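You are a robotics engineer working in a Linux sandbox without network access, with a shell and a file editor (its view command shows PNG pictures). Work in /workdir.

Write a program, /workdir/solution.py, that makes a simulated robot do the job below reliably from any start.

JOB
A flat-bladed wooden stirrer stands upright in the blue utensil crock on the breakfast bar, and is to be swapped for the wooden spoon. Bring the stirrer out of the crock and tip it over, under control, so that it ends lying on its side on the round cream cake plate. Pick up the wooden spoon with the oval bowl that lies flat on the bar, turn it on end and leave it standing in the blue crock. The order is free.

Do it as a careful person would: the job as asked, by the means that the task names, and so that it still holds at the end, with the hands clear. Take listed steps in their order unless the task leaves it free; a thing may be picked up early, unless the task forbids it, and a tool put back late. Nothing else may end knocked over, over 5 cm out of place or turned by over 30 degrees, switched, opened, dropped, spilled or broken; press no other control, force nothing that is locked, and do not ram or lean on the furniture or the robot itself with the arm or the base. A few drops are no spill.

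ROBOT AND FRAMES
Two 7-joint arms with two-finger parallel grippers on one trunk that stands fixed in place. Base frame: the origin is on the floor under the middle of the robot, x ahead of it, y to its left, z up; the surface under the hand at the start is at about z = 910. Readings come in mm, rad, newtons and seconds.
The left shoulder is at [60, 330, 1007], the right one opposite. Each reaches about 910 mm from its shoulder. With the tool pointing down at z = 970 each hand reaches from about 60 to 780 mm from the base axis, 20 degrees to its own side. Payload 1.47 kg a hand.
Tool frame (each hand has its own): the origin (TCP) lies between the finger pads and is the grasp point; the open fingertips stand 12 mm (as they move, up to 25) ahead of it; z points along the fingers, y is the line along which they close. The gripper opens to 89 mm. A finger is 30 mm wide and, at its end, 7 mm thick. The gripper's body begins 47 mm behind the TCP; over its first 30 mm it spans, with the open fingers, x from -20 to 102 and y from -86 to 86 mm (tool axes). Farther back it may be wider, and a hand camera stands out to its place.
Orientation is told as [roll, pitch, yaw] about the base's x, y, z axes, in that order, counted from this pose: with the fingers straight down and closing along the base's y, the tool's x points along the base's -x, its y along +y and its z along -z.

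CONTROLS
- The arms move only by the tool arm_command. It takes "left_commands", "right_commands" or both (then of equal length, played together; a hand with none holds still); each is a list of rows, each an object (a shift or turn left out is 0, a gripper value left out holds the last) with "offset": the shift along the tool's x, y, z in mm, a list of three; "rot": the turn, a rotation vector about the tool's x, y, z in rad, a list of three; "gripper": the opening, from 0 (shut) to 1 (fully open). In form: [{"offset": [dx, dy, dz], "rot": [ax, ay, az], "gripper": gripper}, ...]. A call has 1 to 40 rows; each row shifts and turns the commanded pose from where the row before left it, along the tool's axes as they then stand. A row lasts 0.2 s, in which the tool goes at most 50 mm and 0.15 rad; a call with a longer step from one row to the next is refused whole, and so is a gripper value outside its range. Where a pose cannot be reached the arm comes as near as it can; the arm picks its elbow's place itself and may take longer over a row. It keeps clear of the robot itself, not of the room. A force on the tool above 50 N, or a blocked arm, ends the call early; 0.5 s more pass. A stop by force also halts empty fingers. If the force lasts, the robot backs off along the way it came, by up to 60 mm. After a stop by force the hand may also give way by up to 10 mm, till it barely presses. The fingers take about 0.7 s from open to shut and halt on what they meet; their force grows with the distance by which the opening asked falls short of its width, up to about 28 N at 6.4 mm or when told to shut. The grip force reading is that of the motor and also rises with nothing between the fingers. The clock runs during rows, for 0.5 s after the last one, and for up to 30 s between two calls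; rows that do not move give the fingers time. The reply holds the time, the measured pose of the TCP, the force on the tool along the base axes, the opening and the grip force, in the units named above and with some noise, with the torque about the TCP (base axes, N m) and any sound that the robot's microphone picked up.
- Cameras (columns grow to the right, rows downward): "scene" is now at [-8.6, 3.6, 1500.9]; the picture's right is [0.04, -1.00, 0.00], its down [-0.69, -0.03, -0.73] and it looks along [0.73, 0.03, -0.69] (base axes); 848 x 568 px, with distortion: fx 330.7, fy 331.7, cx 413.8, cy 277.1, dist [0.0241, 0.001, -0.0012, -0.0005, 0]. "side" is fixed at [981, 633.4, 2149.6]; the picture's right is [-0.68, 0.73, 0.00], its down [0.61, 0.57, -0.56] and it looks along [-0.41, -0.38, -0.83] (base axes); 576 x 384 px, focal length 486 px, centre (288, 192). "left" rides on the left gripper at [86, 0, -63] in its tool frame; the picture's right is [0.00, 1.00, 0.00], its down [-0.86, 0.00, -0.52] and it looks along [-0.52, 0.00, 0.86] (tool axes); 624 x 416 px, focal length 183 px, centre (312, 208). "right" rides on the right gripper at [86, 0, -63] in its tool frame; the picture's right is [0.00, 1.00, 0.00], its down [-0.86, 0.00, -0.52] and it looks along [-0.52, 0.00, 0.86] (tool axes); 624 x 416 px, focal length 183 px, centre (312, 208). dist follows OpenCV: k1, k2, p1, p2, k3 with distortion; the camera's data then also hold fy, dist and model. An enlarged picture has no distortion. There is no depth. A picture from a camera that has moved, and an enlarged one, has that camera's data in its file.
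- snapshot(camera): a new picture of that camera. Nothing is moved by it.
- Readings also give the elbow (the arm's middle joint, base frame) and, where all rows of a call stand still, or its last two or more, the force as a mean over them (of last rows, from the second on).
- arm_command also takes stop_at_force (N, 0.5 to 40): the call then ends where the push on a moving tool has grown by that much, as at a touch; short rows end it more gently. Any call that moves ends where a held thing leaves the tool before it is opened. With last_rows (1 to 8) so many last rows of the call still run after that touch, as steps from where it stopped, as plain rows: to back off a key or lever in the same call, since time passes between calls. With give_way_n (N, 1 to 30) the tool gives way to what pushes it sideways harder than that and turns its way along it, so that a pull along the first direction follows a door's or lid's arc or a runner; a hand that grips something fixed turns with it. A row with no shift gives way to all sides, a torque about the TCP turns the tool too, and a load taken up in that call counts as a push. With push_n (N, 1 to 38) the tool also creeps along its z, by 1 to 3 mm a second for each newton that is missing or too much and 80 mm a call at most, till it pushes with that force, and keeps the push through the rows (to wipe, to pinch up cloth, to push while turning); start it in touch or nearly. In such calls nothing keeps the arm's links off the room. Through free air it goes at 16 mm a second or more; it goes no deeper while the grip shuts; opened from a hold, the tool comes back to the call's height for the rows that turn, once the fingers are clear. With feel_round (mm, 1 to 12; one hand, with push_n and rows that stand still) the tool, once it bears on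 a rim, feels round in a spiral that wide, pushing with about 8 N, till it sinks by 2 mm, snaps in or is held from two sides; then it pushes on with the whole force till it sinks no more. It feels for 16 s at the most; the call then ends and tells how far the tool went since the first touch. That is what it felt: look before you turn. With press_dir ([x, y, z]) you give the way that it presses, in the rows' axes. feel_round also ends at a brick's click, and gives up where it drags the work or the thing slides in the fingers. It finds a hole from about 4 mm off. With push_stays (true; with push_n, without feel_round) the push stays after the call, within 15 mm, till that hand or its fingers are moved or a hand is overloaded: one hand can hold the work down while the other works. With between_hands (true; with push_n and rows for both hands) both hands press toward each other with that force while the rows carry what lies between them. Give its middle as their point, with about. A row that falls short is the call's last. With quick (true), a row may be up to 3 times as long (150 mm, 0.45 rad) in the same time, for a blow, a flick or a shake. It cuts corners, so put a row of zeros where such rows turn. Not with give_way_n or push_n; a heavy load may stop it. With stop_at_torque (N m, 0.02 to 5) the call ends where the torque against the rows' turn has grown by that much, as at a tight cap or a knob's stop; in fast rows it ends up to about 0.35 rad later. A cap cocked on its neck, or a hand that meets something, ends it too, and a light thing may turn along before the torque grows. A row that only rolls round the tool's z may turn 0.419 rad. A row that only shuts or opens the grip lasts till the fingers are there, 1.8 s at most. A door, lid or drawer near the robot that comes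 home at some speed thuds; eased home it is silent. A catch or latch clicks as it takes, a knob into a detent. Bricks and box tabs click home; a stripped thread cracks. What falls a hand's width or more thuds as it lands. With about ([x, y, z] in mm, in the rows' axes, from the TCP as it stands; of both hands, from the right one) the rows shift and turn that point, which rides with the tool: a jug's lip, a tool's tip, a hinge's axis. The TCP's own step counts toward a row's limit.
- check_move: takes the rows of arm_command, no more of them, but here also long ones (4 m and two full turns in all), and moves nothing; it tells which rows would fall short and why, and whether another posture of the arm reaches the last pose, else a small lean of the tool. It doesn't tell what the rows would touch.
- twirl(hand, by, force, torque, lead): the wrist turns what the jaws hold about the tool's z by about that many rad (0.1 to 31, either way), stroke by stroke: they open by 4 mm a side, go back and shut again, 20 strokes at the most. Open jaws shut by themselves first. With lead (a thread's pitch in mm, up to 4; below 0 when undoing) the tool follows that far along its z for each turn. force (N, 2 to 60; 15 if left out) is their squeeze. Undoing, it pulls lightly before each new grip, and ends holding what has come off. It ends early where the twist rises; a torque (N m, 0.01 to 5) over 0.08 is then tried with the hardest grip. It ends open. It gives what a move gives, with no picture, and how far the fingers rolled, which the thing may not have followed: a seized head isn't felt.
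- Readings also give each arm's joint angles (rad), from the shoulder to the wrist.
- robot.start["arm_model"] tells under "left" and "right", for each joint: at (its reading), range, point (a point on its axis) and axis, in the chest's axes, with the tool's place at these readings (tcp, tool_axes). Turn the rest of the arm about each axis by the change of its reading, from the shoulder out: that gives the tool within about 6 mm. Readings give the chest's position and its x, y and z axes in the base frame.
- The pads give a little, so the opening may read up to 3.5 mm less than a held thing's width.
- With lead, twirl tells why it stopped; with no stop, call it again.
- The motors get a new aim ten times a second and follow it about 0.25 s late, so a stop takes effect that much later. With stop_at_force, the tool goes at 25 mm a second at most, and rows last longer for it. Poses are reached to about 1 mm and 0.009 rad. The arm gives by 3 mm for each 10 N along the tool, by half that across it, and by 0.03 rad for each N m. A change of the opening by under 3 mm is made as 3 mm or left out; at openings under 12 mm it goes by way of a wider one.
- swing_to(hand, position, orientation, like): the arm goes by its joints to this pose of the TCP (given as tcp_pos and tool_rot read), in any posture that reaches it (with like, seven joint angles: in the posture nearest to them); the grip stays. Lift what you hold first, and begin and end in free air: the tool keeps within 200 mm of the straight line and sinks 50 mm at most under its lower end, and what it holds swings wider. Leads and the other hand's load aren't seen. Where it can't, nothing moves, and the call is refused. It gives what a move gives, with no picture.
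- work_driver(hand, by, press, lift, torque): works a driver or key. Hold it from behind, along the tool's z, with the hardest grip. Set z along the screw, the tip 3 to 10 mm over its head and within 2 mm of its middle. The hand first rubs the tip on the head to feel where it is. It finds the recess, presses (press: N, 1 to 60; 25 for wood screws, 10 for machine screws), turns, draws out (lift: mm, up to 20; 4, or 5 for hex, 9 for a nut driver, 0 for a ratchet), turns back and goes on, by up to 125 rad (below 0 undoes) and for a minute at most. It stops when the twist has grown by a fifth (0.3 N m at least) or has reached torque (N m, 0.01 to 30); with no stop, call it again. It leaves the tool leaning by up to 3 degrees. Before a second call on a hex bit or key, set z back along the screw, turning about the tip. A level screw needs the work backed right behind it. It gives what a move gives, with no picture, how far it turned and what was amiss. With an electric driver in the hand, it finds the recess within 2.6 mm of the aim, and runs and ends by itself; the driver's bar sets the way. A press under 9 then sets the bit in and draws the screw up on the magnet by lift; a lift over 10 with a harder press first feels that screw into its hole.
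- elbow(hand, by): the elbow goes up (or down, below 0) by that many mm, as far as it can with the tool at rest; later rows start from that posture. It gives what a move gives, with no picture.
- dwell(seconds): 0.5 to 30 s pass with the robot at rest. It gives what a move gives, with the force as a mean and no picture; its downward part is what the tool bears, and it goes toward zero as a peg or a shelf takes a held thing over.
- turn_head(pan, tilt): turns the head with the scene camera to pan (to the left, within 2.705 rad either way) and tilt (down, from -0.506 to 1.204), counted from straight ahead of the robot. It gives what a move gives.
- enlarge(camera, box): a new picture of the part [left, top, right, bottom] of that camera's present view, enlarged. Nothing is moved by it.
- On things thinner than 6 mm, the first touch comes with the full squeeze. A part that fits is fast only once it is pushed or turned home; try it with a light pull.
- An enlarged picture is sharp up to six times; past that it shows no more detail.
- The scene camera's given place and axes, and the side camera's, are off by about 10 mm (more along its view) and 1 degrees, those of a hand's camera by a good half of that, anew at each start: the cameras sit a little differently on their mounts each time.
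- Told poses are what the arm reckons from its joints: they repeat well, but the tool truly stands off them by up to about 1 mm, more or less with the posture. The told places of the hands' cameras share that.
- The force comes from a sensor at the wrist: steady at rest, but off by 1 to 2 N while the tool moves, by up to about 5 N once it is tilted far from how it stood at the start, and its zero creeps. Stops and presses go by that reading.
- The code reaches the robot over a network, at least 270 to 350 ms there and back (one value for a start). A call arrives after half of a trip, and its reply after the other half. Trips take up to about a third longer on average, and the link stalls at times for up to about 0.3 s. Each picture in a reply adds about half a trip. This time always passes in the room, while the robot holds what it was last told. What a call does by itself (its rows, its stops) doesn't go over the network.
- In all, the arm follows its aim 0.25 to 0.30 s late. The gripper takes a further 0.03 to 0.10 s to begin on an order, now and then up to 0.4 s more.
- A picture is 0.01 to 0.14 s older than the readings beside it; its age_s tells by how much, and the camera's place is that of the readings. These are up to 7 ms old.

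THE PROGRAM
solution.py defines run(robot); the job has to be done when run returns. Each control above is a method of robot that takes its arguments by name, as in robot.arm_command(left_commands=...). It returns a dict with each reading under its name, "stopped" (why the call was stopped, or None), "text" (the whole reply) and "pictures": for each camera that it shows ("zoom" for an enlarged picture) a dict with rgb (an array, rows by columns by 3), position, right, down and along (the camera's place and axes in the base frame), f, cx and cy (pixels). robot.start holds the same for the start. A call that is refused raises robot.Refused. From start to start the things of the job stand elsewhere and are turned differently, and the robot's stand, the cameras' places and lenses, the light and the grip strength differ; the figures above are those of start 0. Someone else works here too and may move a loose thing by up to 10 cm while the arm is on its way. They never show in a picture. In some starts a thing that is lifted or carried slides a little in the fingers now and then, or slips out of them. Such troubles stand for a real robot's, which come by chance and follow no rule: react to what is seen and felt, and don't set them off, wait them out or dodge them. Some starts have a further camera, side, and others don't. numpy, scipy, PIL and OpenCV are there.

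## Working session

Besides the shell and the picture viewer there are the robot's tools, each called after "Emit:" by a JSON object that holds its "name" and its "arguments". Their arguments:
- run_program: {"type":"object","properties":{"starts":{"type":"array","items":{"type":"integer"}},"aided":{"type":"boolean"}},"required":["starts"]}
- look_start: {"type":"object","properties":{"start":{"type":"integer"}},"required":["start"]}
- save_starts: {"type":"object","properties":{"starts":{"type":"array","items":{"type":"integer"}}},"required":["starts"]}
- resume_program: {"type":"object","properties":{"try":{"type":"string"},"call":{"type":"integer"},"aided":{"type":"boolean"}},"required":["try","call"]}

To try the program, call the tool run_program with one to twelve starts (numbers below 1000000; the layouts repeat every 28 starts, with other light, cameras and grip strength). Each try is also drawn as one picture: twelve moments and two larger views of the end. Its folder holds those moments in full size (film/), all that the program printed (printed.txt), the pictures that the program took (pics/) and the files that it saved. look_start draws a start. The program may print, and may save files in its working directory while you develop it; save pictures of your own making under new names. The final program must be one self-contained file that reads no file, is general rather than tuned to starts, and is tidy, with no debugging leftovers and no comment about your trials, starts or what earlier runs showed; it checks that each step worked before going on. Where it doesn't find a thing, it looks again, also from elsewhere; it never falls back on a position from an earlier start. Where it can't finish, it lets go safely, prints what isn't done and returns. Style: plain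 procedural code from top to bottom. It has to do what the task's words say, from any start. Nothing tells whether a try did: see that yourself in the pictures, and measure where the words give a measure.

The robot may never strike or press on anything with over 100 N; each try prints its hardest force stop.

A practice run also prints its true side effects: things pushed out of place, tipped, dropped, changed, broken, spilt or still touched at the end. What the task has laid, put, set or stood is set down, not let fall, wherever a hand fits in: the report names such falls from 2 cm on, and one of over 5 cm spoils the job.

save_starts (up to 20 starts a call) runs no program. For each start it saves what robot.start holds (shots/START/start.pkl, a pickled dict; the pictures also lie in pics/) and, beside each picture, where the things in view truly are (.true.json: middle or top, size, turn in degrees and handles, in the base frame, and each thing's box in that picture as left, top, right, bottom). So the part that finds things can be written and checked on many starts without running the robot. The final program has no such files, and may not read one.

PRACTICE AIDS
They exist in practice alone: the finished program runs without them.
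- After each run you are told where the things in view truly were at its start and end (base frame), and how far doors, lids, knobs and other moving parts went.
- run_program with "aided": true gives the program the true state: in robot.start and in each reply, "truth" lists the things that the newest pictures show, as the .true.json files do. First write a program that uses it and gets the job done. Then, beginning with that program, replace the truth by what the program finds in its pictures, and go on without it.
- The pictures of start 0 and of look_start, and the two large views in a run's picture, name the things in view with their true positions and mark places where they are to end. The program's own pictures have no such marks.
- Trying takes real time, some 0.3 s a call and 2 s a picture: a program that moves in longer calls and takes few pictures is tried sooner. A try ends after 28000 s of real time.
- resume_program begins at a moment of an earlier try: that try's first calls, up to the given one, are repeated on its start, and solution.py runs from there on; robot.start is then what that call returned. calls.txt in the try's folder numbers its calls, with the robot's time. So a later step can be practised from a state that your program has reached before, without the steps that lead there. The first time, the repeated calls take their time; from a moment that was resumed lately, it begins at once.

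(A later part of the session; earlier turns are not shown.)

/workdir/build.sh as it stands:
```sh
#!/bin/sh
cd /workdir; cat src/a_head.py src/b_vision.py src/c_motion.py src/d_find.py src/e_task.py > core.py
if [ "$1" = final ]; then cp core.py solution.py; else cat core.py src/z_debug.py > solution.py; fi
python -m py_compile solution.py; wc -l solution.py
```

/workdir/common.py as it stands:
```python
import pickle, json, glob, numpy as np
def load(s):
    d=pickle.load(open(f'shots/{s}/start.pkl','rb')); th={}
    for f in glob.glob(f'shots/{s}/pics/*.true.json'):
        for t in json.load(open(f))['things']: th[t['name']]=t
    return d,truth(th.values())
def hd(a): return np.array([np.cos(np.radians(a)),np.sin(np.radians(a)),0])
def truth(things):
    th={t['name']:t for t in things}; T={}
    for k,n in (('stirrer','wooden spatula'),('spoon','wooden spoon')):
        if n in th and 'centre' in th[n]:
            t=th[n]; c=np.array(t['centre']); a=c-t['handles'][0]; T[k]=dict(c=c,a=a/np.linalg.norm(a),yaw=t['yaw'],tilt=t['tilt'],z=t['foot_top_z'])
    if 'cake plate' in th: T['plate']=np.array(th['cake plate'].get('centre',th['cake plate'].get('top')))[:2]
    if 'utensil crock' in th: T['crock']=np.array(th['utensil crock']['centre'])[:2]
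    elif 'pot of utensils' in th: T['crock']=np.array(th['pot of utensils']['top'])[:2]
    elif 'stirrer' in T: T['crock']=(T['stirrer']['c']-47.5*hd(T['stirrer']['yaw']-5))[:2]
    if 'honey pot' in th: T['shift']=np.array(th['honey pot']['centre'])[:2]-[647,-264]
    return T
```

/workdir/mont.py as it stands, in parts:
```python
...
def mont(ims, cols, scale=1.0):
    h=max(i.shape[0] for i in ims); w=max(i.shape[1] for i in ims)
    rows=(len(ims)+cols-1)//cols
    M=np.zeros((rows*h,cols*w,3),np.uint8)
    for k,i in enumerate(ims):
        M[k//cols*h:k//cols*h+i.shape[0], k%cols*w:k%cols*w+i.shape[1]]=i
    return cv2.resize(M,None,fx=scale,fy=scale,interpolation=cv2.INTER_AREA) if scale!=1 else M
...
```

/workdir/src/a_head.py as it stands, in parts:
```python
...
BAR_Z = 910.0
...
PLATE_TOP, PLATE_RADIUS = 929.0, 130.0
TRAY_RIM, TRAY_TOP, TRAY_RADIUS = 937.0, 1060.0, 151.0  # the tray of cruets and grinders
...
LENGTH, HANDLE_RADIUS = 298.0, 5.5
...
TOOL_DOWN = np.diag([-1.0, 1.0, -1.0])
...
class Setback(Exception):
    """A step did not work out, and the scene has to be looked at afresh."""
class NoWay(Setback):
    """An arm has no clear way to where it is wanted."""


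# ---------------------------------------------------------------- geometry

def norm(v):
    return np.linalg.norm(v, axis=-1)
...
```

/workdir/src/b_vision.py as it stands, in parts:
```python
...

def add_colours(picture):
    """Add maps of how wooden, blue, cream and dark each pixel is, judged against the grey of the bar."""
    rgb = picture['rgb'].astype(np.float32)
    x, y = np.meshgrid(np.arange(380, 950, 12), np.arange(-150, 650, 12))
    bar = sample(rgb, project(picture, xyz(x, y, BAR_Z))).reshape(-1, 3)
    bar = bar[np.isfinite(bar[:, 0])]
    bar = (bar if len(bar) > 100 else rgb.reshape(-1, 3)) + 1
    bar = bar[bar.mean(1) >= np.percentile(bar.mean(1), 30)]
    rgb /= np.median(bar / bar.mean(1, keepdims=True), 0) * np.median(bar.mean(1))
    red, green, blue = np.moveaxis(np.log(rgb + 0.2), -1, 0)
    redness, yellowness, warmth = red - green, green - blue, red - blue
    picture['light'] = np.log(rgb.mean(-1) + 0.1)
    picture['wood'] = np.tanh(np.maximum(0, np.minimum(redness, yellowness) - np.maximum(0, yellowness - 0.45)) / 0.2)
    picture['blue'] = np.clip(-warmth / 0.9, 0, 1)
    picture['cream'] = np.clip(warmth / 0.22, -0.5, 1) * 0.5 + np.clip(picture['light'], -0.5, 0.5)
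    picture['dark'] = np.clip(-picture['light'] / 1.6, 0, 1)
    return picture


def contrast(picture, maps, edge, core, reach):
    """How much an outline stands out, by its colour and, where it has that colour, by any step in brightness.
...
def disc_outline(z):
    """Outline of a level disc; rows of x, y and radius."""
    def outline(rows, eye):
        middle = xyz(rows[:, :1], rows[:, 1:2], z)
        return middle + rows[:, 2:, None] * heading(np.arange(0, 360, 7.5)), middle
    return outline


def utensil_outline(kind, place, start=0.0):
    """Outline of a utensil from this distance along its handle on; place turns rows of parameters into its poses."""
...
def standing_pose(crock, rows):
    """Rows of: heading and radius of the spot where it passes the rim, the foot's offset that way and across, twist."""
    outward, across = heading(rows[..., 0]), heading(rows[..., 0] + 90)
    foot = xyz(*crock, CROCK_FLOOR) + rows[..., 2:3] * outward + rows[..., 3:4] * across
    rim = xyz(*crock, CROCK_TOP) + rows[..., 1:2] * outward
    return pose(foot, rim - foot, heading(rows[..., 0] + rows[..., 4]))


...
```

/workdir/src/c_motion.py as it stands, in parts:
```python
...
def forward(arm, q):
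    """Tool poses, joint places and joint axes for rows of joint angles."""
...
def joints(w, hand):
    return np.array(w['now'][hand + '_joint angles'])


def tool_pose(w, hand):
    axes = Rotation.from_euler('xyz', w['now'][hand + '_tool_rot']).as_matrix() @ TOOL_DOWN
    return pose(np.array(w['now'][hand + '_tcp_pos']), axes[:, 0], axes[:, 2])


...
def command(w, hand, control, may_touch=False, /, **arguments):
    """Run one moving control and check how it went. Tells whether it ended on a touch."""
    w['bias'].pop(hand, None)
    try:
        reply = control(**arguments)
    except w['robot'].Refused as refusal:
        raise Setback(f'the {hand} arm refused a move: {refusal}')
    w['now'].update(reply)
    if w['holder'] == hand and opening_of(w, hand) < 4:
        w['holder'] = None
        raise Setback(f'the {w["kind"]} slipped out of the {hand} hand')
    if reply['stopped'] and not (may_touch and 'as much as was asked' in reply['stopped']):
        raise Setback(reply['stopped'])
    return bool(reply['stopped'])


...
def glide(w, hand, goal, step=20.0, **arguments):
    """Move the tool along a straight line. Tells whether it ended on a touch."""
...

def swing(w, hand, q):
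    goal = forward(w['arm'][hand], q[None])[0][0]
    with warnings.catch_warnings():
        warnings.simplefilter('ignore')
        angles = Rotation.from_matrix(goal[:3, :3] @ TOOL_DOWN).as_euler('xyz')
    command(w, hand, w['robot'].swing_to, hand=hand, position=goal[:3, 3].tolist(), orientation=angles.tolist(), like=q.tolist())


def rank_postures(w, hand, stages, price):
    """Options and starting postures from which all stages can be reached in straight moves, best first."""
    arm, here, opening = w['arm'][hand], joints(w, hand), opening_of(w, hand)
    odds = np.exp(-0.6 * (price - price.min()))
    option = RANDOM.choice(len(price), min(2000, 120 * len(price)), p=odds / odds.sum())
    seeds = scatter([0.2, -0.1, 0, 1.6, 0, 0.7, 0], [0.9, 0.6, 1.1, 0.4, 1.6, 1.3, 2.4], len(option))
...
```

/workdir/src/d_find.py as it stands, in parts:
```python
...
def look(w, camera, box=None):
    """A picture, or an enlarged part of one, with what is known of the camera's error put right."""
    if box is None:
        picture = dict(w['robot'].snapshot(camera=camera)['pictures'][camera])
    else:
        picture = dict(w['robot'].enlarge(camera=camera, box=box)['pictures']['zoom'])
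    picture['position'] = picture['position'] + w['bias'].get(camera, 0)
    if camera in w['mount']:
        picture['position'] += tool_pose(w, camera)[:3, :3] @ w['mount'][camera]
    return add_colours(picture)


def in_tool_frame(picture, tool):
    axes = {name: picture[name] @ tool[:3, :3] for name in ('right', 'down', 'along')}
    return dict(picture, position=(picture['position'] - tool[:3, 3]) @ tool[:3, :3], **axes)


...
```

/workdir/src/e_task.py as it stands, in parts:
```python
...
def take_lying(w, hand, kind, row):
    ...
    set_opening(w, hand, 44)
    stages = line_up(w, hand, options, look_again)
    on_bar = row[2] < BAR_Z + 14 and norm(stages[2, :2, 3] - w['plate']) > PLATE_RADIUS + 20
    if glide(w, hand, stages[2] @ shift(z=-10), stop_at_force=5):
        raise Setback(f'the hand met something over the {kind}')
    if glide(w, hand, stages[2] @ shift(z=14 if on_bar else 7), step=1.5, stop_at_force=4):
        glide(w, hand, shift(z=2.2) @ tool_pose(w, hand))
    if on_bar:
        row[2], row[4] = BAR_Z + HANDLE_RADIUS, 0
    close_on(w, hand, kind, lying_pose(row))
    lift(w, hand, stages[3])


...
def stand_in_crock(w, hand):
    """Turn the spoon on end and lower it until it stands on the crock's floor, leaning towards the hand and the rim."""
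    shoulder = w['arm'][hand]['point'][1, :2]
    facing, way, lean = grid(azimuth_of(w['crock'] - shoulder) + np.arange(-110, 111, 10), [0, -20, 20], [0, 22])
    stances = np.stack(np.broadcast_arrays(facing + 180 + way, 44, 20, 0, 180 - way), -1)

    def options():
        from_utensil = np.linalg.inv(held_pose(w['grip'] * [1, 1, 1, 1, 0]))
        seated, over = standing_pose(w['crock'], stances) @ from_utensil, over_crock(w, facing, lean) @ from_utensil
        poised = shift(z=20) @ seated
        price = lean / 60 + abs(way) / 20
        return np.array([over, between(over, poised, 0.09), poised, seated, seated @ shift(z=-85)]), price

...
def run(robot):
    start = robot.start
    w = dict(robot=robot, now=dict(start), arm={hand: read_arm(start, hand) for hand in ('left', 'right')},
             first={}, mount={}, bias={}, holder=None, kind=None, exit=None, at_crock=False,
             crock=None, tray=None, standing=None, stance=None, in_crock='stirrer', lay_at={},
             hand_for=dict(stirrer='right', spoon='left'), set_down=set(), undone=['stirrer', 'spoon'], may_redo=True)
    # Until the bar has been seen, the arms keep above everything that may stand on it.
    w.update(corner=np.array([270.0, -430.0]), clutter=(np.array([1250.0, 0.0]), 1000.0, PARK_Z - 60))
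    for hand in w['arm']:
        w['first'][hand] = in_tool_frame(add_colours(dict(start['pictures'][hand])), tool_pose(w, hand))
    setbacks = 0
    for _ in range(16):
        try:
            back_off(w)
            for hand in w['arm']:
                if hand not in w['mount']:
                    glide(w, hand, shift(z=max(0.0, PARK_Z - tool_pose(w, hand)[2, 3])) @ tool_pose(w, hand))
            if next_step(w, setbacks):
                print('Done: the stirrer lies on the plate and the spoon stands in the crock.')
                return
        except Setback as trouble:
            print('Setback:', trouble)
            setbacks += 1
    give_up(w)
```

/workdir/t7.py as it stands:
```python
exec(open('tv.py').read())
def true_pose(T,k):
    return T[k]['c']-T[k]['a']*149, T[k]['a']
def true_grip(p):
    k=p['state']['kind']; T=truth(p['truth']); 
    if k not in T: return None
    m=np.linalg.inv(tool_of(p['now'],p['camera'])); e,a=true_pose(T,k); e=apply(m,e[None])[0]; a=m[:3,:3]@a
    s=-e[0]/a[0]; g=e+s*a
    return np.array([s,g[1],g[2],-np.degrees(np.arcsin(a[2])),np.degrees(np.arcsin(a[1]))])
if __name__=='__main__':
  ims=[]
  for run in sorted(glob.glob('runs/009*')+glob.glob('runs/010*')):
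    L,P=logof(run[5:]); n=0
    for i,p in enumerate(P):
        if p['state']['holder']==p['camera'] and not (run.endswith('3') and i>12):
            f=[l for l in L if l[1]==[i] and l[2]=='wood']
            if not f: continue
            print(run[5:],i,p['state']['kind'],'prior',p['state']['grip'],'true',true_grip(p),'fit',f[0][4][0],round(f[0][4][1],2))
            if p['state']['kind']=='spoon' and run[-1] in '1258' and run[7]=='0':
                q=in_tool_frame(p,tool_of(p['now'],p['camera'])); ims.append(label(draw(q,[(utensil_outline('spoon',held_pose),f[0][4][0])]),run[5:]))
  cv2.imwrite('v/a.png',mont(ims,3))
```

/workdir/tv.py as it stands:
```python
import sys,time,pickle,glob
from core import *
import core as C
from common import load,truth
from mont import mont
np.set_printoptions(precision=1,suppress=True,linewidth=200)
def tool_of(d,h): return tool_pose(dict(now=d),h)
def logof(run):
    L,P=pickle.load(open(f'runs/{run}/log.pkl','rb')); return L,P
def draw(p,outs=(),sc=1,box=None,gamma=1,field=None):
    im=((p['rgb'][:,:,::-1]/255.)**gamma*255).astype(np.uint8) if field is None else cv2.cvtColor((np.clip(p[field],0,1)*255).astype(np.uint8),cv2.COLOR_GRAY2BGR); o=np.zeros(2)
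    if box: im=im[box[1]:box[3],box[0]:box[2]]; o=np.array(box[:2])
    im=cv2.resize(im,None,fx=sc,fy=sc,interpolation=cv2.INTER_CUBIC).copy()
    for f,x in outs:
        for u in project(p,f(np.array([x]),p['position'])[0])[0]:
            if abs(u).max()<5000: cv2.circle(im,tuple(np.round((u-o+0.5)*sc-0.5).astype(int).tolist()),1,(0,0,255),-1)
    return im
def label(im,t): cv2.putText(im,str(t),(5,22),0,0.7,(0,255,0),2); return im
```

```bash
cd /workdir && python - <<'E'
import re
def sub(f,a,b):
    s=open(f).read(); assert s.count(a)==1,(f,a,s.count(a)); open(f,'w').write(s.replace(a,b))
sub('src/b_vision.py','''def add_colours(picture):
    """Add maps of how wooden, blue, cream and dark each pixel is, judged against the grey of the bar."""
    rgb = picture['rgb'].astype(np.float32)
''','''def bar_grey(picture):
    """The colour that the grey bar has in this picture."""
    rgb = picture['rgb'].astype(np.float32)
''')
sub('src/b_vision.py','''    rgb /= np.median(bar / bar.mean(1, keepdims=True), 0) * np.median(bar.mean(1))
''','''    return np.median(bar / bar.mean(1, keepdims=True), 0) * np.median(bar.mean(1))


def add_colours(picture, grey):
    """Add maps of how wooden, blue, cream and dark each pixel is, judged against the grey of the bar."""
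    rgb = (picture['rgb'] / grey).astype(np.float32)
''')
sub('src/d_find.py','''    return add_colours(picture)
''','''    return add_colours(picture, w['grey'].setdefault(camera, bar_grey(picture)))
''')
sub('src/e_task.py','''        w['first'][hand] = in_tool_frame(add_colours(dict(start['pictures'][hand])), tool_pose(w, hand))
''','''        picture = dict(start['pictures'][hand])
        w['first'][hand] = in_tool_frame(add_colours(picture, bar_grey(picture)), tool_pose(w, hand))
''')
sub('src/e_task.py',"first={}, mount={}, bias={},","first={}, grey={}, mount={}, bias={},")
sub('src/e_task.py',"row[2], row[4] = BAR_Z + HANDLE_RADIUS, 0","row[2], row[4] = BAR_Z + 8, 1")
sub('src/e_task.py',"facing + 180 + way, 44, 20, 0, 180 - way","facing + 180 + way, 46, 25, 0, 180 - way")
sub('src/c_motion.py','''def swing(w, hand, q):
    goal = forward(w['arm'][hand], q[None])[0][0]
    with warnings.catch_warnings():
        warnings.simplefilter('ignore')
        angles = Rotation.from_matrix(goal[:3, :3] @ TOOL_DOWN).as_euler('xyz')
    command(w, hand, w['robot'].swing_to, hand=hand, position=goal[:3, 3].tolist(), orientation=angles.tolist(), like=q.tolist())
''','''def swing(w, hand, q):
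    """Go to a nearby posture by the joints; if the arm declines, lead the tool along the same way, feeling ahead."""
    way = forward(w['arm'][hand], np.linspace(joints(w, hand), q, 4)[1:])[0]
    with warnings.catch_warnings():
        warnings.simplefilter('ignore')
        angles = Rotation.from_matrix(way[-1, :3, :3] @ TOOL_DOWN).as_euler('xyz')
    try:
        command(w, hand, w['robot'].swing_to, hand=hand, position=way[-1, :3, 3].tolist(),
                orientation=angles.tolist(), like=q.tolist())
    except Declined:
        if any(glide(w, hand, goal, stop_at_force=8) for goal in way):
            raise Setback(f'the {hand} hand met something on its way')
''')
sub('src/c_motion.py',"raise Setback(f'the {hand} arm refused a move: {refusal}')","raise Declined(f'the {hand} arm declined a move: {refusal}')")
sub('src/a_head.py','''    """An arm has no clear way to where it is wanted."""
''','''    """An arm has no clear way to where it is wanted."""


class Declined(Setback):
    """The robot refused a call, and nothing moved."""
''')
E
./build.sh; cat > t18.py <<'E'
exec(open('t7.py').read().split("if __name__")[0])
np.set_printoptions(precision=1)
from collections import defaultdict
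R=defaultdict(list)
for run in sorted(glob.glob('runs/011*')):
    L,P=logof(run[5:]); grey={}
    for p in P: grey.setdefault(p['camera'],bar_grey(p))
    for l in L:
        ids=l[1]
        if None in ids: continue
        ps=[P[i] for i in ids]; p=ps[0]; st=p['state']; x=l[4][0]
        name=l[3]
        if name=='crock_outline': o=crock_outline
        elif name=='disc_outline': o=disc_outline(PLATE_TOP-1 if l[2]=='cream' else TRAY_RIM)
        elif name=='utensil_outline' and st['holder']==p['camera'] and len(ids)==1:
            o=utensil_outline(st['kind'],held_pose,215); name='held'; ps=[in_tool_frame(p,tool_of(p['now'],p['camera']))]
        elif name=='utensil_outline' and len(ids)==1: o=utensil_outline('spoon',lying_pose); name='lying'+('z' if p['zoom'] else p['camera'][0])
        elif name=='utensil_outline' and st['crock'] is not None: o=utensil_outline(st['in_crock'],lambda s:standing_pose(st['crock'],s),155); name='standing'
        else: continue
        qs=[]
        for new in (0,1):
            pp=[add_colours(dict(a),grey[a['camera']] if new else bar_grey(a)) for a in ps]
            maps=[cv2.GaussianBlur(np.dstack([a[l[2]],(0.7 if l[2]=='wood' else 0)*a['light']]),(0,0),1.0) for a in pp]
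            qs.append(np.mean([contrast(a,m,*o(x[None],a['position']),2.3) for a,m in zip(pp,maps)]))
        R[name+l[2]+('H' if st['holder']==p['camera'] else '')].append(qs)
np.set_printoptions(precision=2)
for k,v in R.items():
    v=np.array(v); print(k,len(v),'old',np.percentile(v[:,0],[0,10,50,100]),'new',np.percentile(v[:,1],[0,10,50,100]))
E
python t18.py
```

```text
1046 solution.py
crock_outlineblue 162 old [0.24 0.38 0.48 0.67] new [0.24 0.38 0.48 0.67]
disc_outlinecream 48 old [0.03 0.06 0.29 0.61] new [0.03 0.07 0.28 0.54]
disc_outlinedark 8 old [0.14 0.15 0.22 0.32] new [0.14 0.15 0.22 0.31]
lyingswood 32 old [-0.09 -0.04  0.31  0.64] new [-0.09 -0.04  0.31  0.64]
lyingzwood 64 old [0.34 0.4  0.48 0.76] new [0.34 0.37 0.43 0.76]
standingwood 26 old [0.09 0.3  0.51 0.68] new [0.09 0.3  0.51 0.68]
heldwoodH 83 old [0.24 0.48 0.63 0.89] new [0.37 0.5  0.67 0.9 ]
disc_outlinecreamH 16 old [0.31 0.37 0.41 0.61] new [0.16 0.24 0.32 0.44]
lyinglwood 40 old [0.02 0.48 0.65 0.76] new [0.02 0.48 0.65 0.75]
```

```bash
cd /workdir && sed -i "s|grey\[a\['camera'\]\] if new else bar_grey(a))|grey[a['camera']]*np.clip(bar_grey(a).mean()/grey[a['camera']].mean(),0.6,1.2) if new else bar_grey(a))|" t18.py && python t18.py && cat > t19.py <<'E'
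exec(open('t7.py').read().split("if __name__")[0])
ims=[]
for run in sorted(glob.glob('runs/011*'))[:8:2]:
    L,P=logof(run[5:]); grey={}
    for p in P: grey.setdefault(p['camera'],bar_grey(p))
    l=[l for l in L if l[2]=='cream' and P[l[1][0]]['state']['holder']][-1]
    p=P[l[1][0]]
    g=grey[p['camera']]
    ims+= [draw(p,[(disc_outline(928),l[4][0])],0.66),draw(add_colours(dict(p),bar_grey(p)),[],0.66,field='cream'),draw(add_colours(dict(p),g*np.clip(bar_grey(p).mean()/g.mean(),.6,1.2)),[],0.66,field='cream')]
cv2.imwrite('v/a.png',mont(ims,3))
E
python t19.py
```

```text
crock_outlineblue 162 old [0.24 0.38 0.48 0.67] new [0.24 0.38 0.48 0.67]
disc_outlinecream 48 old [0.03 0.06 0.29 0.61] new [0.03 0.07 0.29 0.61]
disc_outlinedark 8 old [0.14 0.15 0.22 0.32] new [0.14 0.15 0.22 0.32]
lyingswood 32 old [-0.09 -0.04  0.31  0.64] new [-0.09 -0.04  0.31  0.64]
lyingzwood 64 old [0.34 0.4  0.48 0.76] new [0.34 0.37 0.44 0.75]
standingwood 26 old [0.09 0.3  0.51 0.68] new [0.09 0.3  0.51 0.68]
heldwoodH 83 old [0.24 0.48 0.63 0.89] new [0.38 0.5  0.67 0.91]
disc_outlinecreamH 16 old [0.31 0.37 0.41 0.61] new [0.36 0.39 0.45 0.61]
lyinglwood 40 old [0.02 0.48 0.65 0.76] new [0.02 0.48 0.65 0.75]
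```

View /workdir/v/a.png

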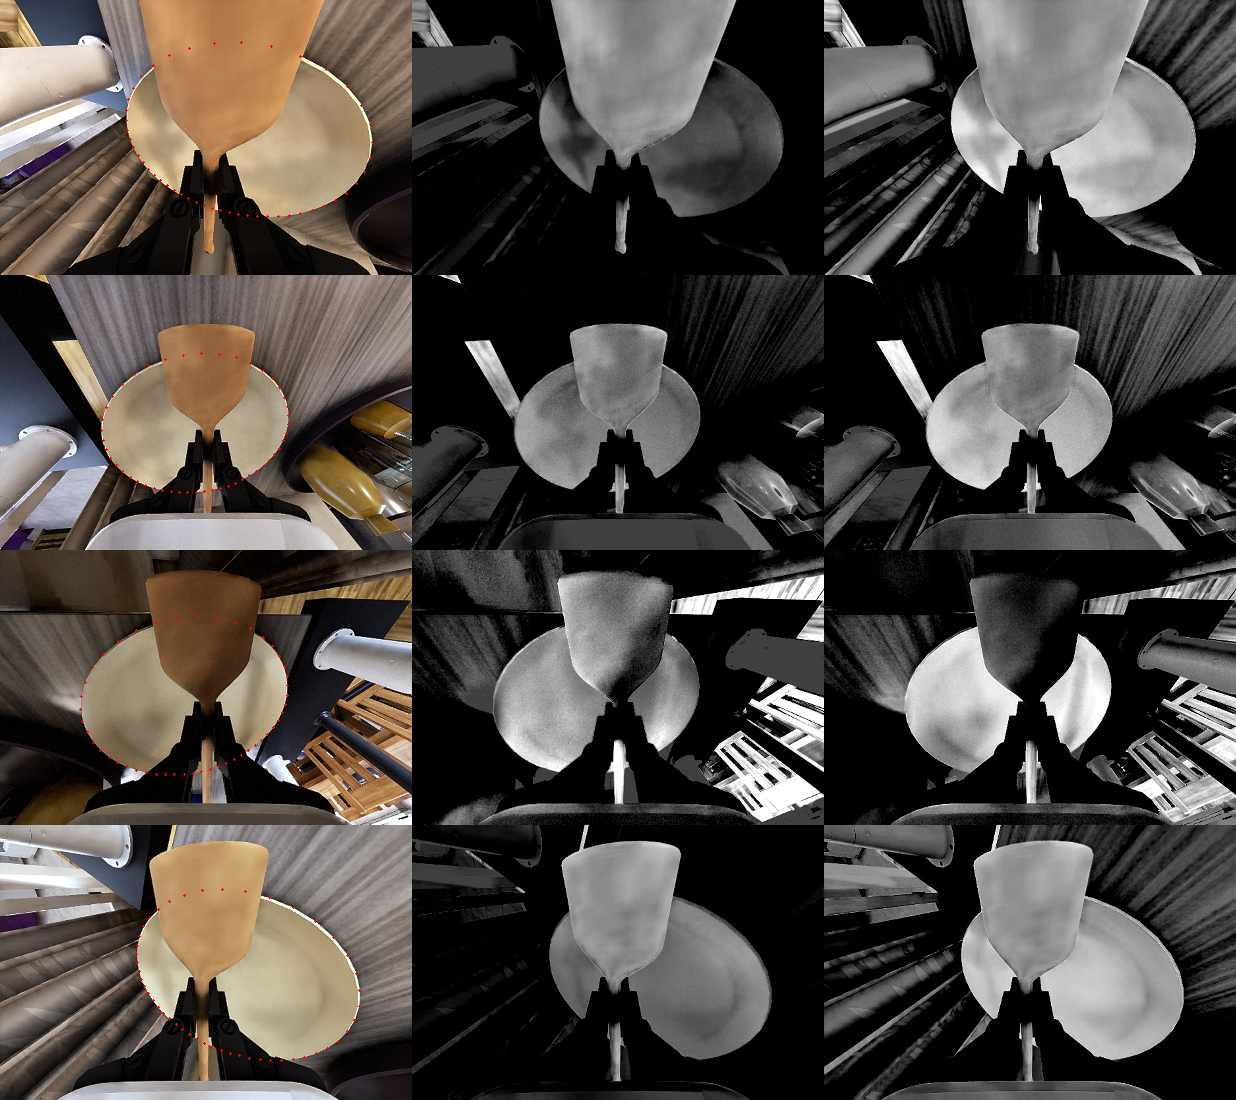

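```bash
cd /workdir && python - <<'E'
def sub(f,a,b):
    s=open(f).read(); assert s.count(a)==1,(f,a,s.count(a)); open(f,'w').write(s.replace(a,b))
sub('src/d_find.py','''        picture = dict(w['robot'].snapshot(camera=camera)['pictures'][camera])
    else:
        picture = dict(w['robot'].enlarge(camera=camera, box=box)['pictures']['zoom'])
''','''        picture = dict(w['robot'].snapshot(camera=camera)['pictures'][camera])
        grey = bar_grey(picture)
        usual = w['grey'].setdefault(camera, grey)
        grey = usual * np.clip(grey.mean() / usual.mean(), 0.6, 1.2)
    else:
        picture = dict(w['robot'].enlarge(camera=camera, box=box)['pictures']['zoom'])
        grey = bar_grey(picture)
''')
sub('src/d_find.py',"add_colours(picture, w['grey'].setdefault(camera, bar_grey(picture)))","add_colours(picture, grey)")
E
./build.sh; cat fake.py
```

```text
1050 solution.py
# kinematic stand-in for the robot, with perfect perception, to test the planner offline
import sys,time,numpy as np,core as C
from core import *
from common import load
np.set_printoptions(suppress=True, precision=2, linewidth=200)
class Fake:
    class Refused(Exception): pass
    def __init__(s,d):
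        s.start=d; s.arm={h:read_arm(d,h) for h in ('left','right')}; s.q={h:np.array(d[h+'_joint angles']) for h in s.arm}; s.o={h:88.8 for h in s.arm}; s.n=0
    def reply(s):
        r={'stopped':None,'time':0}; s.n+=1
        for h in s.arm:
            m=forward(s.arm[h],s.q[h][None])[0][0]
            with warnings.catch_warnings():
                warnings.simplefilter('ignore'); r[h+'_tool_rot']=Rotation.from_matrix(m[:3,:3]@TOOL_DOWN).as_euler('xyz')
            r[h+'_tcp_pos']=m[:3,3]; r[h+'_joint angles']=s.q[h]; r[h+'_opening']=s.o[h]
        return r
    def swing_to(s,hand,position,orientation,like): s.q[hand]=np.array(like); return s.reply()
    def turn_head(s,**k): pass
    def arm_command(s,**k):
        for h in s.arm:
            m=forward(s.arm[h],s.q[h][None])[0][0]
            for row in k.get(h+'_commands',[]):
                d=np.eye(4); d[:3,3]=row.get('offset',[0,0,0]); d[:3,:3]=Rotation.from_rotvec(row.get('rot',[0,0,0])).as_matrix(); m=m@d
                s.q[h]=inverse(s.arm[h],m[None],s.q[h][None],4)[0][0]
                if 'gripper' in row: s.o[h]=max(11,row['gripper']*88.8)
        return s.reply()
SH={0:(0,0),1:(-50,0),2:(0,0),3:(-50,-50),4:(50,50),5:(0,0),6:(50,0),7:(0,-50),8:(0,0),9:(-50,-50),10:(50,0),11:(50,50),12:(0,0),13:(0,0),14:(50,0),15:(-50,0),16:(0,0),17:(0,-50),18:(-50,-50),19:(-50,0),20:(0,0),21:(0,-50),22:(-50,0),23:(-50,0),24:(50,-50),25:(50,50),26:(0,50),27:(50,0)}
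def trial(s,jit=0):
    d,T=load(s); sh=np.array(SH[s%28],float); rng=np.random.default_rng(s+100*jit); out=[]; J=lambda n:rng.uniform(-1,1,n)*(jit>0)
    while True:
        crock=T['crock']+70*J(2); plate=T['plate']+50*J(2)*(jit>=10); sp=np.r_[T['spoon']['c'][:2]+70*J(2),916,T['spoon']['yaw']+180*J(1),0]
        ends=sp[:2]+np.linspace(-150,150,11)[:,None]*heading(sp[3])[:2]
        if norm(crock-plate)>200 and norm(crock-sh-[750,-265])>220 and crock[0]>390+sh[0] and norm(ends-crock).min()>85 and norm(plate-sh-[750,-265])>275 and (plate>sh+[420,-380]).all() or not jit: break
    stance=np.array([T['stirrer']['yaw']+180*J(1)[0],49,28,0,90])
    if jit>=20: stance[2:]=[rng.choice([-43,0]),0,rng.uniform(0,180)]
    W=dict(stand=standing_pose(crock,stance),lying=dict(spoon=sp))
    if jit>=30:
        W['stand']=None
        while True:
            r=np.r_[rng.uniform([380,-300],[650,150])+sh,916,rng.uniform(-180,180),0]; ends=r[:2]+np.linspace(-150,150,11)[:,None]*heading(r[3])[:2]
            if norm(ends-crock).min()>70 and norm(ends-sh-[750,-265]).min()>160 and norm(ends-plate).min()>130: break
        W['lying']['stirrer']=r
    def survey(w,cam):
        w.update(crock=crock,plate=plate,corner=np.array([325,-480])+sh,clutter=(np.array([750,-265])+sh,155,1060))
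        w['standing']=W['stand']; w['bias']={'scene':0}; return dict(W['lying'])
    def close_on(w,hand,kind,place):
        CL(w,hand,kind,place)
        if W['lying'].pop(kind,None) is None: W['stand']=None
    def let_go(w,hand):
        m=tool_pose(w,hand)@held_pose(w['grip'])
        if m[2,0]>0.7: W['stand']=m
        else: W['lying'][w['kind']]=np.r_[(m@shift(149))[:3,3],azimuth_of(m[:3,0]),0]
        LG(w,hand)
    C.survey=survey; C.look=lambda *a:0; C.find_mount=lambda *a:np.zeros(3); C.find_crock=lambda *a:crock; C.find_plate=lambda *a:plate; C.find_standing=lambda *a:W['stand']
    C.refit_lying=lambda p,k,*a:(W['lying'][k],1); C.measure_load=lambda *a:None; C.close_on=close_on; C.let_go=let_go
    def travel(w,hand,stages,price):
        n=w['robot'].n; r=TR(w,hand,stages,price); q=joints(w,hand); walk=q[None]; g=[]
        for a,b in zip(stages[:,r],stages[1:,r]):
            for t in np.linspace(0.2,1,5): walk=inverse(w['arm'][hand],between(a,b,t)[None],walk,5)[0]; g.append(np.r_[clearance(w,hand,walk,opening_of(w,hand),True)[0],awkwardness(w['arm'][hand],walk)[0]])
        if len(stages)>1: out.append(f"  {hand} {w['kind'] if w['holder'] else 'empty'} n={w['robot'].n-n} price={price[r]:.1f} gap0={clearance(w,hand,q[None],opening_of(w,hand))[0]:.0f} gap={np.min(g,0)[0]:.0f} awk={np.max(g,0)[1]:.1f} q={q} z={stages[2,r,:3,2]} x={stages[2,r,:3,0]}")
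        return r
    C.travel=travel
    f=Fake(d); t=time.time(); print('start',s,np.round(crock),np.round(sp),stance,W['lying'].get('stirrer',''),end=' '); C.run(f); print('\n'.join(out)); print('  calls',f.n,round(time.time()-t,1),flush=True)
TR=C.travel; CL=C.close_on; LG=C.let_go
if __name__=='__main__':
    jit=int(sys.argv[1])
    for s in sys.argv[2:]: trial(int(s),jit)
```

Emit:
{"name": "run_program", "arguments": {"starts": [10,12,13,14,15,16,17,18,19,20,21,22], "aided": true}}

```text
start 10: the program ran to its end; ended at 183 s after 105 calls; force stops 0; side effects: none; picture: runs/014_start10/film.png
truly, at the start (base frame, mm): wooden spatula middle [711.0, 38.0, 1068.0], turned -68.0 degrees; cake plate middle [515.0, -345.0, 919.0], turned 180.0 degrees; wooden spoon middle [557.0, 394.0, 918.0], turned -12.0 degrees; utensil crock middle [698.0, 84.0, 990.0], turned 66.0 degrees
truly, at the end (base frame, mm): wooden spatula middle [517.0, -343.0, 933.0], turned 70.0 degrees; cake plate middle [515.0, -345.0, 919.0], turned 180.0 degrees; wooden spoon middle [689.0, 132.0, 1068.0], turned 103.0 degrees; honey pot middle [697.0, -264.0, 975.0], turned 180.0 degrees
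------------------------------------------------------------------------------------------------------------------------------------------------------------------------------------------------------------------------------------------------------------------------------------------------------------------------------------------------------------------------------------------------------------------------------------------------------------------------------------------------------------------------------------------------------------------------------------------------------------------------------------------------------------------------------------------------------------------------------------------------------------------------------------------------------------------------------------------------------------------------------------------------------------------------------------------------------------------------------------------------------------------------------------------------------------------------------------------------------------------------------------------------------------------------------------------------------------------------------------------------------------------------------------------------------------------------------------------------------------------------------------------------------------------------------------------------------------------------------------------------------------------------------------------------------------------------------------------------------------------------------------------------------------------------------------------------------------------------------------------------------------------------------------------------------------------------------------------------------------------------------------------------------------------------------------------------------------------------------------------------------------------------------------------------------------------------------------------------------------------------------------------------------------------------------------------------------------------------------------------------------------------------------------------------------------------------------------------------------------------------------------------------------------------------------------------------------------------------------------------------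---------------------------------------------------------------------------------------------------

start 12: the program ran to its end; ended at 176 s after 102 calls; force stops 0; side effects: none; picture: runs/014_start12/film.png
truly, at the start (base frame, mm): wooden spatula middle [601.0, 65.0, 1068.0], turned -7.0 degrees; cake plate middle [434.0, -236.0, 919.0], turned -2.0 degrees; wooden spoon middle [643.0, 381.0, 918.0], turned 147.0 degrees; utensil crock middle [554.0, 76.0, 990.0], turned 127.0 degrees; honey pot middle [647.0, -264.0, 975.0], turned 180.0 degrees; oil cruet middle [716.0, -178.0, 985.0], turned 180.0 degrees
truly, at the end (base frame, mm): wooden spatula middle [436.0, -235.0, 933.0], turned 80.0 degrees; cake plate middle [434.0, -236.0, 919.0], turned -2.0 degrees; wooden spoon middle [513.0, 49.0, 1066.0], turned -148.0 degrees; honey pot middle [647.0, -264.0, 975.0], turned 180.0 degrees
---------------------------------------------------------------------------------------------------------------------------------------------------------------------------------------------------------------------------------------------------------------------------------------------------------------------------------------------------------------------------------------------------------------------------------------------------------------------------------------------------------------------------------------------------------------------------------------------------------------------------------------------------------------------------------------------------------------------------------------------------------------------------------------------------------------------------------------------------------------------------------------------------------------------------------------------------------------------------------------------------------------------------------------------------------------------------------------------------------------------------------------------------------------------------------------------------------------------------------------------------------------------------------------------------------------------------------------------------------------------------------------------------------------------------------------------------------------------------------------------------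------------------------------------------------------------------------------------------------------------------------------------------------------------------------------------------------------------------------------------------------------------------------------------------------------------------------------------------------------------------------------------------------------------------------------------------------------------------------------------------------------------------------------------------------------------------------------------------------------------------------------------------------------------------------------------------------------------------------------------------------------------------------------------------------------------------------------------------------------------------------------------------------------------------------------------------------------------------------------------------------------------------------------------------------------------------------------------------------

start 13: the program ran to its end; ended at 193 s after 107 calls; force stops 0; side effects: none; picture: runs/014_start13/film.png
truly, at the start (base frame, mm): wooden spatula middle [367.0, 105.0, 1068.0], turned 140.0 degrees; cake plate middle [438.0, -316.0, 919.0], turned -81.0 degrees; wooden spoon middle [594.0, 463.0, 918.0], turned -49.0 degrees; utensil crock middle [400.0, 71.0, 990.0], turned -86.0 degrees; honey pot middle [647.0, -264.0, 975.0], turned 180.0 degrees; oil cruet middle [716.0, -178.0, 985.0], turned 180.0 degrees
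truly, at the end (base frame, mm): wooden spatula middle [438.0, -311.0, 933.0], turned 80.0 degrees; cake plate middle [438.0, -316.0, 919.0], turned -81.0 degrees; wooden spoon middle [417.0, 116.0, 1062.0], turned 53.0 degrees; honey pot middle [647.0, -264.0, 975.0], turned 180.0 degrees; utensil crock middle [400.0, 71.0, 990.0], turned -86.0 degrees
-------------------------------------------------------------------------------------------------------------------------------------------------------------------------------------------------------------------------------------------------------------------------------------------------------------------------------------------------------------------------------------------------------------------------------------------------------------------------------------------------------------------------------------------------------------------------------------------------------------------------------------------------------------------------------------------------------------------------------------------------------------------------------------------------------------------------------------------------------------------------------------------------------------------------------------------------------------------------------------------------------------------------------------------------------------------------------------------------------------------------------------------------------------------------------------------------------------------------------------------------------------------------------------------------------------------------------------------------------------------------------------------------------------------------------------------------------------------------------------------------------------------------------------------------------------------------------------------------------------------------------------------------------------------------------------------------------------------------------------------------------------------------------------------------------------------------------------------------------------------------------------------------------------------------------------------------------------------------------------------------------------------------------------------------------------------------------------------------------------------------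--------------------------------------------------------------------------------------------------------------------------------------------------------------------------------------------------------------------------------------------------------------------------------------------------------------------------------------------------------------------------------------------------------------------------------------------------------------------------

start 14: the program ran to its end; ended at 260 s after 144 calls; force stops 0; side effects: none; picture: runs/014_start14/film.png
truly, at the start (base frame, mm): wooden spatula middle [770.0, 7.0, 1068.0], turned 58.0 degrees; cake plate middle [497.0, -312.0, 919.0], turned 92.0 degrees; wooden spoon middle [518.0, 358.0, 918.0], turned -11.0 degrees
truly, at the end (base frame, mm): wooden spatula middle [490.0, -319.0, 933.0], turned 83.0 degrees; cake plate middle [493.0, -326.0, 919.0], turned 94.0 degrees; wooden spoon middle [720.0, 12.0, 1060.0], turned 106.0 degrees
--------------------------------------------------------------------------------------------------------------------------------------------------------------------------------------------------------------------------------------------------------------------------------------------------------------------------------------------------------------------------------------------------------------------------------------------------------------------------------------------------------------------------------------------------------------------------------------------------------------------------------------------------------------------------------------------------------------------------------------------------------------------------------------------------------------------------------------------------------------------------------------------------------------------------------------------------------------------------------------------------------------------------------------------------------------------------------------------------------------------------------------------------------------------------------------------------------------------------------------------------------------------------------------------------------------------------------------------------------------------------------------------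-------------------------------------------------------------------------------------------------------------------------------------------------------------------------------------------------------------------------------------------------------------------------------------------------------------------------------------------------------------------------------------------------------------------------------------------------------------------------------------------------------------------------------------------------------------------------------------------------------------------------------------------------------------------------------------------------------------------------------------------------------------------------------------------------------------------------------------------------------------------------------------------------------------------------------------------------------------------------------------------------------------------------------------------------------------------------------------------------------------------------------------------------------------------------------------------------------

start 15: the program ran to its end; ended at 181 s after 105 calls; force stops 0; side effects: none; picture: runs/014_start15/film.png
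truly, at the start (base frame, mm): wooden spatula middle [490.0, 135.0, 1068.0], turned 144.0 degrees; cake plate middle [415.0, -345.0, 919.0], turned 180.0 degrees; wooden spoon middle [501.0, 372.0, 918.0], turned -78.0 degrees; utensil crock middle [525.0, 103.0, 990.0], turned -82.0 degrees; honey pot middle [597.0, -264.0, 975.0], turned 180.0 degrees; oil cruet middle [666.0, -178.0, 985.0], turned 180.0 degrees; pepper grinder middle [675.0, -241.0, 979.0], turned 180.0 degrees
truly, at the end (base frame, mm): wooden spatula middle [412.0, -347.0, 933.0], turned -120.0 degrees; cake plate middle [415.0, -345.0, 919.0], turned -180.0 degrees; wooden spoon middle [525.0, 152.0, 1068.0], turned 94.0 degrees; honey pot middle [597.0, -264.0, 975.0], turned 180.0 degrees; pepper grinder middle [675.0, -241.0, 979.0], turned 180.0 degrees; utensil crock middle [525.0, 103.0, 990.0], turned -82.0 degrees; oil cruet middle [666.0, -178.0, 985.0], turned 180.0 degrees; oil pourer middle [723.0, -350.0, 980.0], turned 136.0 degrees
truly, parts that move: frother button slides from 0 (shut) to 2 (open) mm: -0 at the start, -0 to -0 on the way, -0 at the end
--------------------------------------------------------------------------------------------------------------------------------------------------------------------------------------------------------------------------------------------------------------------------------------------------------------------------------------------------------------------------------------------------------------------------------------------------------------------------------------------------------------------------------------------------------------------------------------------------------------------------------------------------------------------------------------------------------------------------------------------------------------------------------------------------------------------------------------------------------------------------------------------------------------------------------------------------------------------------------------------------------------------------------------------------------------------------------------------------------------------------------------------------------------------------------------------------------------------------------------------------------------------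-------------------------------------------------------------------------------------------------------------------------------------------------------------------------------------------------------------------------------------------------------------------------------------------------------------------------------------------------------------------------------------------------------------------------------------------------------------------------------------------------------------------------------------------------------------------------------------------------------------------------------------------------------------------------------------------------------------------------------------------------------------------------------------------------------------------------------------------------------------------------------------------------------------------------------------------------------------------------------------------------------------------------------------------------------------------------------------------------------------------------------------------------------------------------------------------------------------------------------------------------------------------------------------------------------------------------------

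start 16: the program ran to its end; ended at 204 s after 120 calls; force stops 0; side effects: none; picture: runs/014_start16/film.png
truly, at the start (base frame, mm): wooden spatula middle [752.0, 128.0, 1068.0], turned -52.0 degrees; cake plate middle [465.0, -345.0, 919.0], turned 180.0 degrees; wooden spoon middle [485.0, 304.0, 918.0], turned 162.0 degrees; pot of utensils top [727.0, 169.0, 920.0], turned 82.0 degrees
truly, at the end (base frame, mm): wooden spatula middle [464.0, -344.0, 933.0], turned -80.0 degrees; cake plate middle [465.0, -345.0, 919.0], turned 180.0 degrees; wooden spoon middle [688.0, 143.0, 1060.0], turned -144.0 degrees; pot of utensils top [727.0, 168.0, 920.0], turned 83.0 degrees; honey pot middle [647.0, -264.0, 975.0], turned 180.0 degrees; pepper grinder middle [725.0, -241.0, 979.0], turned 180.0 degrees; oil cruet middle [716.0, -178.0, 985.0], turned 180.0 degrees; utensil crock middle [727.0, 168.0, 990.0], turned 83.0 degrees
truly, parts that move: frother button slides from 0 (shut) to 2 (open) mm: -0 at the start, -0 to -0 on the way, -0 at the end
-----------------------------------------------------------------------------------------------------------------------------------------------------------------------------------------------------------------------------------------------------------------------------------------------------------------------------------------------------------------------------------------------------------------------------------------------------------------------------------------------------------------------------------------------------------------------------------------------------------------------------------------------------------------------------------------------------------------------------------------------------------------------------------------------------------------------------------------------------------------------------------------------------------------------------------------------------------------------------------------------------------------------------------------------------------------------------------------------------------------------------------------------------------------------------------------------------------------------------------------------------------------------------------------------------------------------------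----------------------------------------------------------------------------------------------------------------------------------------------------------------------------------------------------------------------------------------------------------------------------------------------------------------------------------------------------------------------------------------------------------------------------------------------------------------------------------------------------------------------------------------------------------------------------------------------------------------------------------------------------------------------------------------------------------------------------------------------------------------------------------------------------------------------------------------------------------------------------------------------------------------------------------------------------------------------------------------------------------------------------------------------------------------------------------------------------------------------------------------------------------------------------------------------------------------------------------------------------------------------

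start 17: the program ran to its end; ended at 201 s after 112 calls; force stops 0; side effects: none; picture: runs/014_start17/film.png
truly, at the start (base frame, mm): wooden spatula middle [704.0, -57.0, 1068.0], turned -53.0 degrees; cake plate middle [465.0, -395.0, 919.0], turned 180.0 degrees; wooden spoon middle [716.0, 172.0, 918.0], turned 166.0 degrees
truly, at the end (base frame, mm): wooden spatula middle [466.0, -391.0, 933.0], turned 70.0 degrees; cake plate middle [465.0, -395.0, 919.0], turned 180.0 degrees; wooden spoon middle [636.0, -41.0, 1065.0], turned -145.0 degrees; honey pot middle [647.0, -314.0, 975.0], turned 180.0 degrees
truly, parts that move: frother button slides from 0 (shut) to 2 (open) mm: -0 at the start, -0 to -0 on the way, -0 at the end
------------------------------------------------------------------------------------------------------------------------------------------------------------------------------------------------------------------------------------------------------------------------------------------------------------------------------------------------------------------------------------------------------------------------------------------------------------------------------------------------------------------------------------------------------------------------------------------------------------------------------------------------------------------------------------------------------------------------------------------------------------------------------------------------------------------------------------------------------------------------------------------------------------------------------------------------------------------------------------------------------------------------------------------------------------------------------------------------------------------------------------------------------------------------------------------------------------------------------------------------------------------------------------------------------------------------------------------------------------------------------------------------------------------------------------------------------------------------------------------------------------------------------------------------------------------------------------------------------------------------------------------------------------------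---------------------------------------------------------------------------------------------------------------------------------------------------------------------------------------------------------------------------------------------------------------------------------------------------------------------------------------------------------------------------------------------------------------------------------------------------------------------------------------------------------------------------------------------------------------------------------------------------------------------------------------------------------------------------------------------------------------------------------------------------------------------------------------------------------------------------------------------------------------------------------------------------------------------------------

start 18: the program ran to its end; ended at 178 s after 100 calls; force stops 0; side effects: none; picture: runs/014_start18/film.png
truly, at the start (base frame, mm): wooden spatula middle [507.0, -5.0, 1068.0], turned 65.0 degrees; cake plate middle [415.0, -395.0, 919.0], turned 180.0 degrees; wooden spoon middle [427.0, 287.0, 918.0], turned -158.0 degrees; utensil crock middle [482.0, -46.0, 990.0], turned -161.0 degrees
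truly, at the end (base frame, mm): wooden spatula middle [415.0, -396.0, 933.0], turned -119.0 degrees; cake plate middle [415.0, -395.0, 919.0], turned 180.0 degrees; wooden spoon middle [496.0, 2.0, 1068.0], turned 82.0 degrees; honey pot middle [597.0, -314.0, 975.0], turned 180.0 degrees; utensil crock middle [482.0, -46.0, 990.0], turned -162.0 degrees; pepper grinder middle [675.0, -291.0, 979.0], turned 180.0 degrees; oil cruet middle [666.0, -228.0, 985.0], turned 180.0 degrees
truly, parts that move: frother button slides from 0 (shut) to 2 (open) mm: -0 at the start, -0 to -0 on the way, -0 at the end
----------------------------------------------------------------------------------------------------------------------------------------------------------------------------------------------------------------------------------------------------------------------------------------------------------------------------------------------------------------------------------------------------------------------------------------------------------------------------------------------------------------------------------------------------------------------------------------------------------------------------------------------------------------------------------------------------------------------------------------------------------------------------------------------------------------------------------------------------------------------------------------------------------------------------------------------------------------------------------------------------------------------------------------------------------------------------------------------------------------------------------------------------------------------------------------------------------------------------------------------------------------------------------------------------------------------------------------------------------------------------------------------------------------------------------------------------------------------------------------------------------------------------------------------------------------------------------------------------------------------------------------------------------------------------------------------------------------------------------------------------------------------------------------------------------------------------------------------------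-----------------------------------------------------------------------------------------------------------------------------------------------------------------------------------------------------------------------------------------------------------------------------------------------------------------------------------------------------------------------------------------------------------------------------------------------------------------------------------------------------------------------------------------------------------------------------------------------------------------------------------------------------------------------------------------------------------------------------------------------

start 19: the program ran to its end; ended at 181 s after 102 calls; force stops 0; side effects: none; picture: runs/014_start19/film.png
truly, at the start (base frame, mm): wooden spatula middle [616.0, 127.0, 1068.0], turned 175.0 degrees; cake plate middle [386.0, -291.0, 919.0], turned -174.0 degrees; wooden spoon middle [389.0, 141.0, 918.0], turned -17.0 degrees; pot of utensils top [663.0, 118.0, 920.0], turned -51.0 degrees; honey pot middle [597.0, -264.0, 975.0], turned 180.0 degrees; oil cruet middle [666.0, -178.0, 985.0], turned 180.0 degrees; pepper grinder middle [675.0, -241.0, 979.0], turned 180.0 degrees; utensil crock middle [663.0, 118.0, 990.0], turned -51.0 degrees
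truly, at the end (base frame, mm): wooden spatula middle [388.0, -290.0, 933.0], turned 50.0 degrees; cake plate middle [386.0, -291.0, 919.0], turned -174.0 degrees; wooden spoon middle [655.0, 166.0, 1063.0], turned 103.0 degrees; pot of utensils top [663.0, 118.0, 920.0], turned -51.0 degrees; honey pot middle [597.0, -264.0, 975.0], turned 180.0 degrees; pepper grinder middle [675.0, -241.0, 979.0], turned 180.0 degrees; oil cruet middle [666.0, -178.0, 985.0], turned 180.0 degrees; oil pourer middle [723.0, -350.0, 980.0], turned 136.0 degrees
--------------------------------------------------------------------------------------------------------------------------------------------------------------------------------------------------------------------------------------------------------------------------------------------------------------------------------------------------------------------------------------------------------------------------------------------------------------------------------------------------------------------------------------------------------------------------------------------------------------------------------------------------------------------------------------------------------------------------------------------------------------------------------------------------------------------------------------------------------------------------------------------------------------------------------------------------------------------------------------------------------------------------------------------------------------------------------------------------------------------------------------------------------------------------------------------------------------------------------------------------------------------------------------------------------------------------------------------------------------------------------------------------------------------------------------------------------------------------------------------------------------------------------------------------------------------------------------------------------------------------------------------------------------------------------------------------------------------------------------------------------------------------------------------------------------------------------------------------------------------------------------------------------------------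-------------------------------------------------------------------------------------------------------------------------------------------------------------------------------------------------------------------------------------------------------------------------------------------------------------------------------------------------------------------------------------------------------------------------------------------------------------------------------------------------------------------------------------------------------------------------------------------------------------------------------------------------------------------------------

start 20: the program ran to its end; ended at 178 s after 104 calls; force stops 0; side effects: none; picture: runs/014_start20/film.png
truly, at the start (base frame, mm): wooden spatula middle [453.0, -36.0, 1068.0], turned -78.0 degrees; cake plate middle [465.0, -345.0, 919.0], turned -180.0 degrees; wooden spoon middle [701.0, 222.0, 918.0], turned 154.0 degrees; utensil crock middle [448.0, 12.0, 990.0], turned 56.0 degrees
truly, at the end (base frame, mm): wooden spatula middle [466.0, -340.0, 933.0], turned 70.0 degrees; cake plate middle [465.0, -345.0, 919.0], turned -180.0 degrees; wooden spoon middle [465.0, 56.0, 1061.0], turned 70.0 degrees; honey pot middle [647.0, -263.0, 975.0], turned 180.0 degrees; utensil crock middle [448.0, 12.0, 990.0], turned 56.0 degrees
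truly, parts that move: frother button slides from 0 (shut) to 2 (open) mm: -0 at the start, -0 to -0 on the way, -0 at the end
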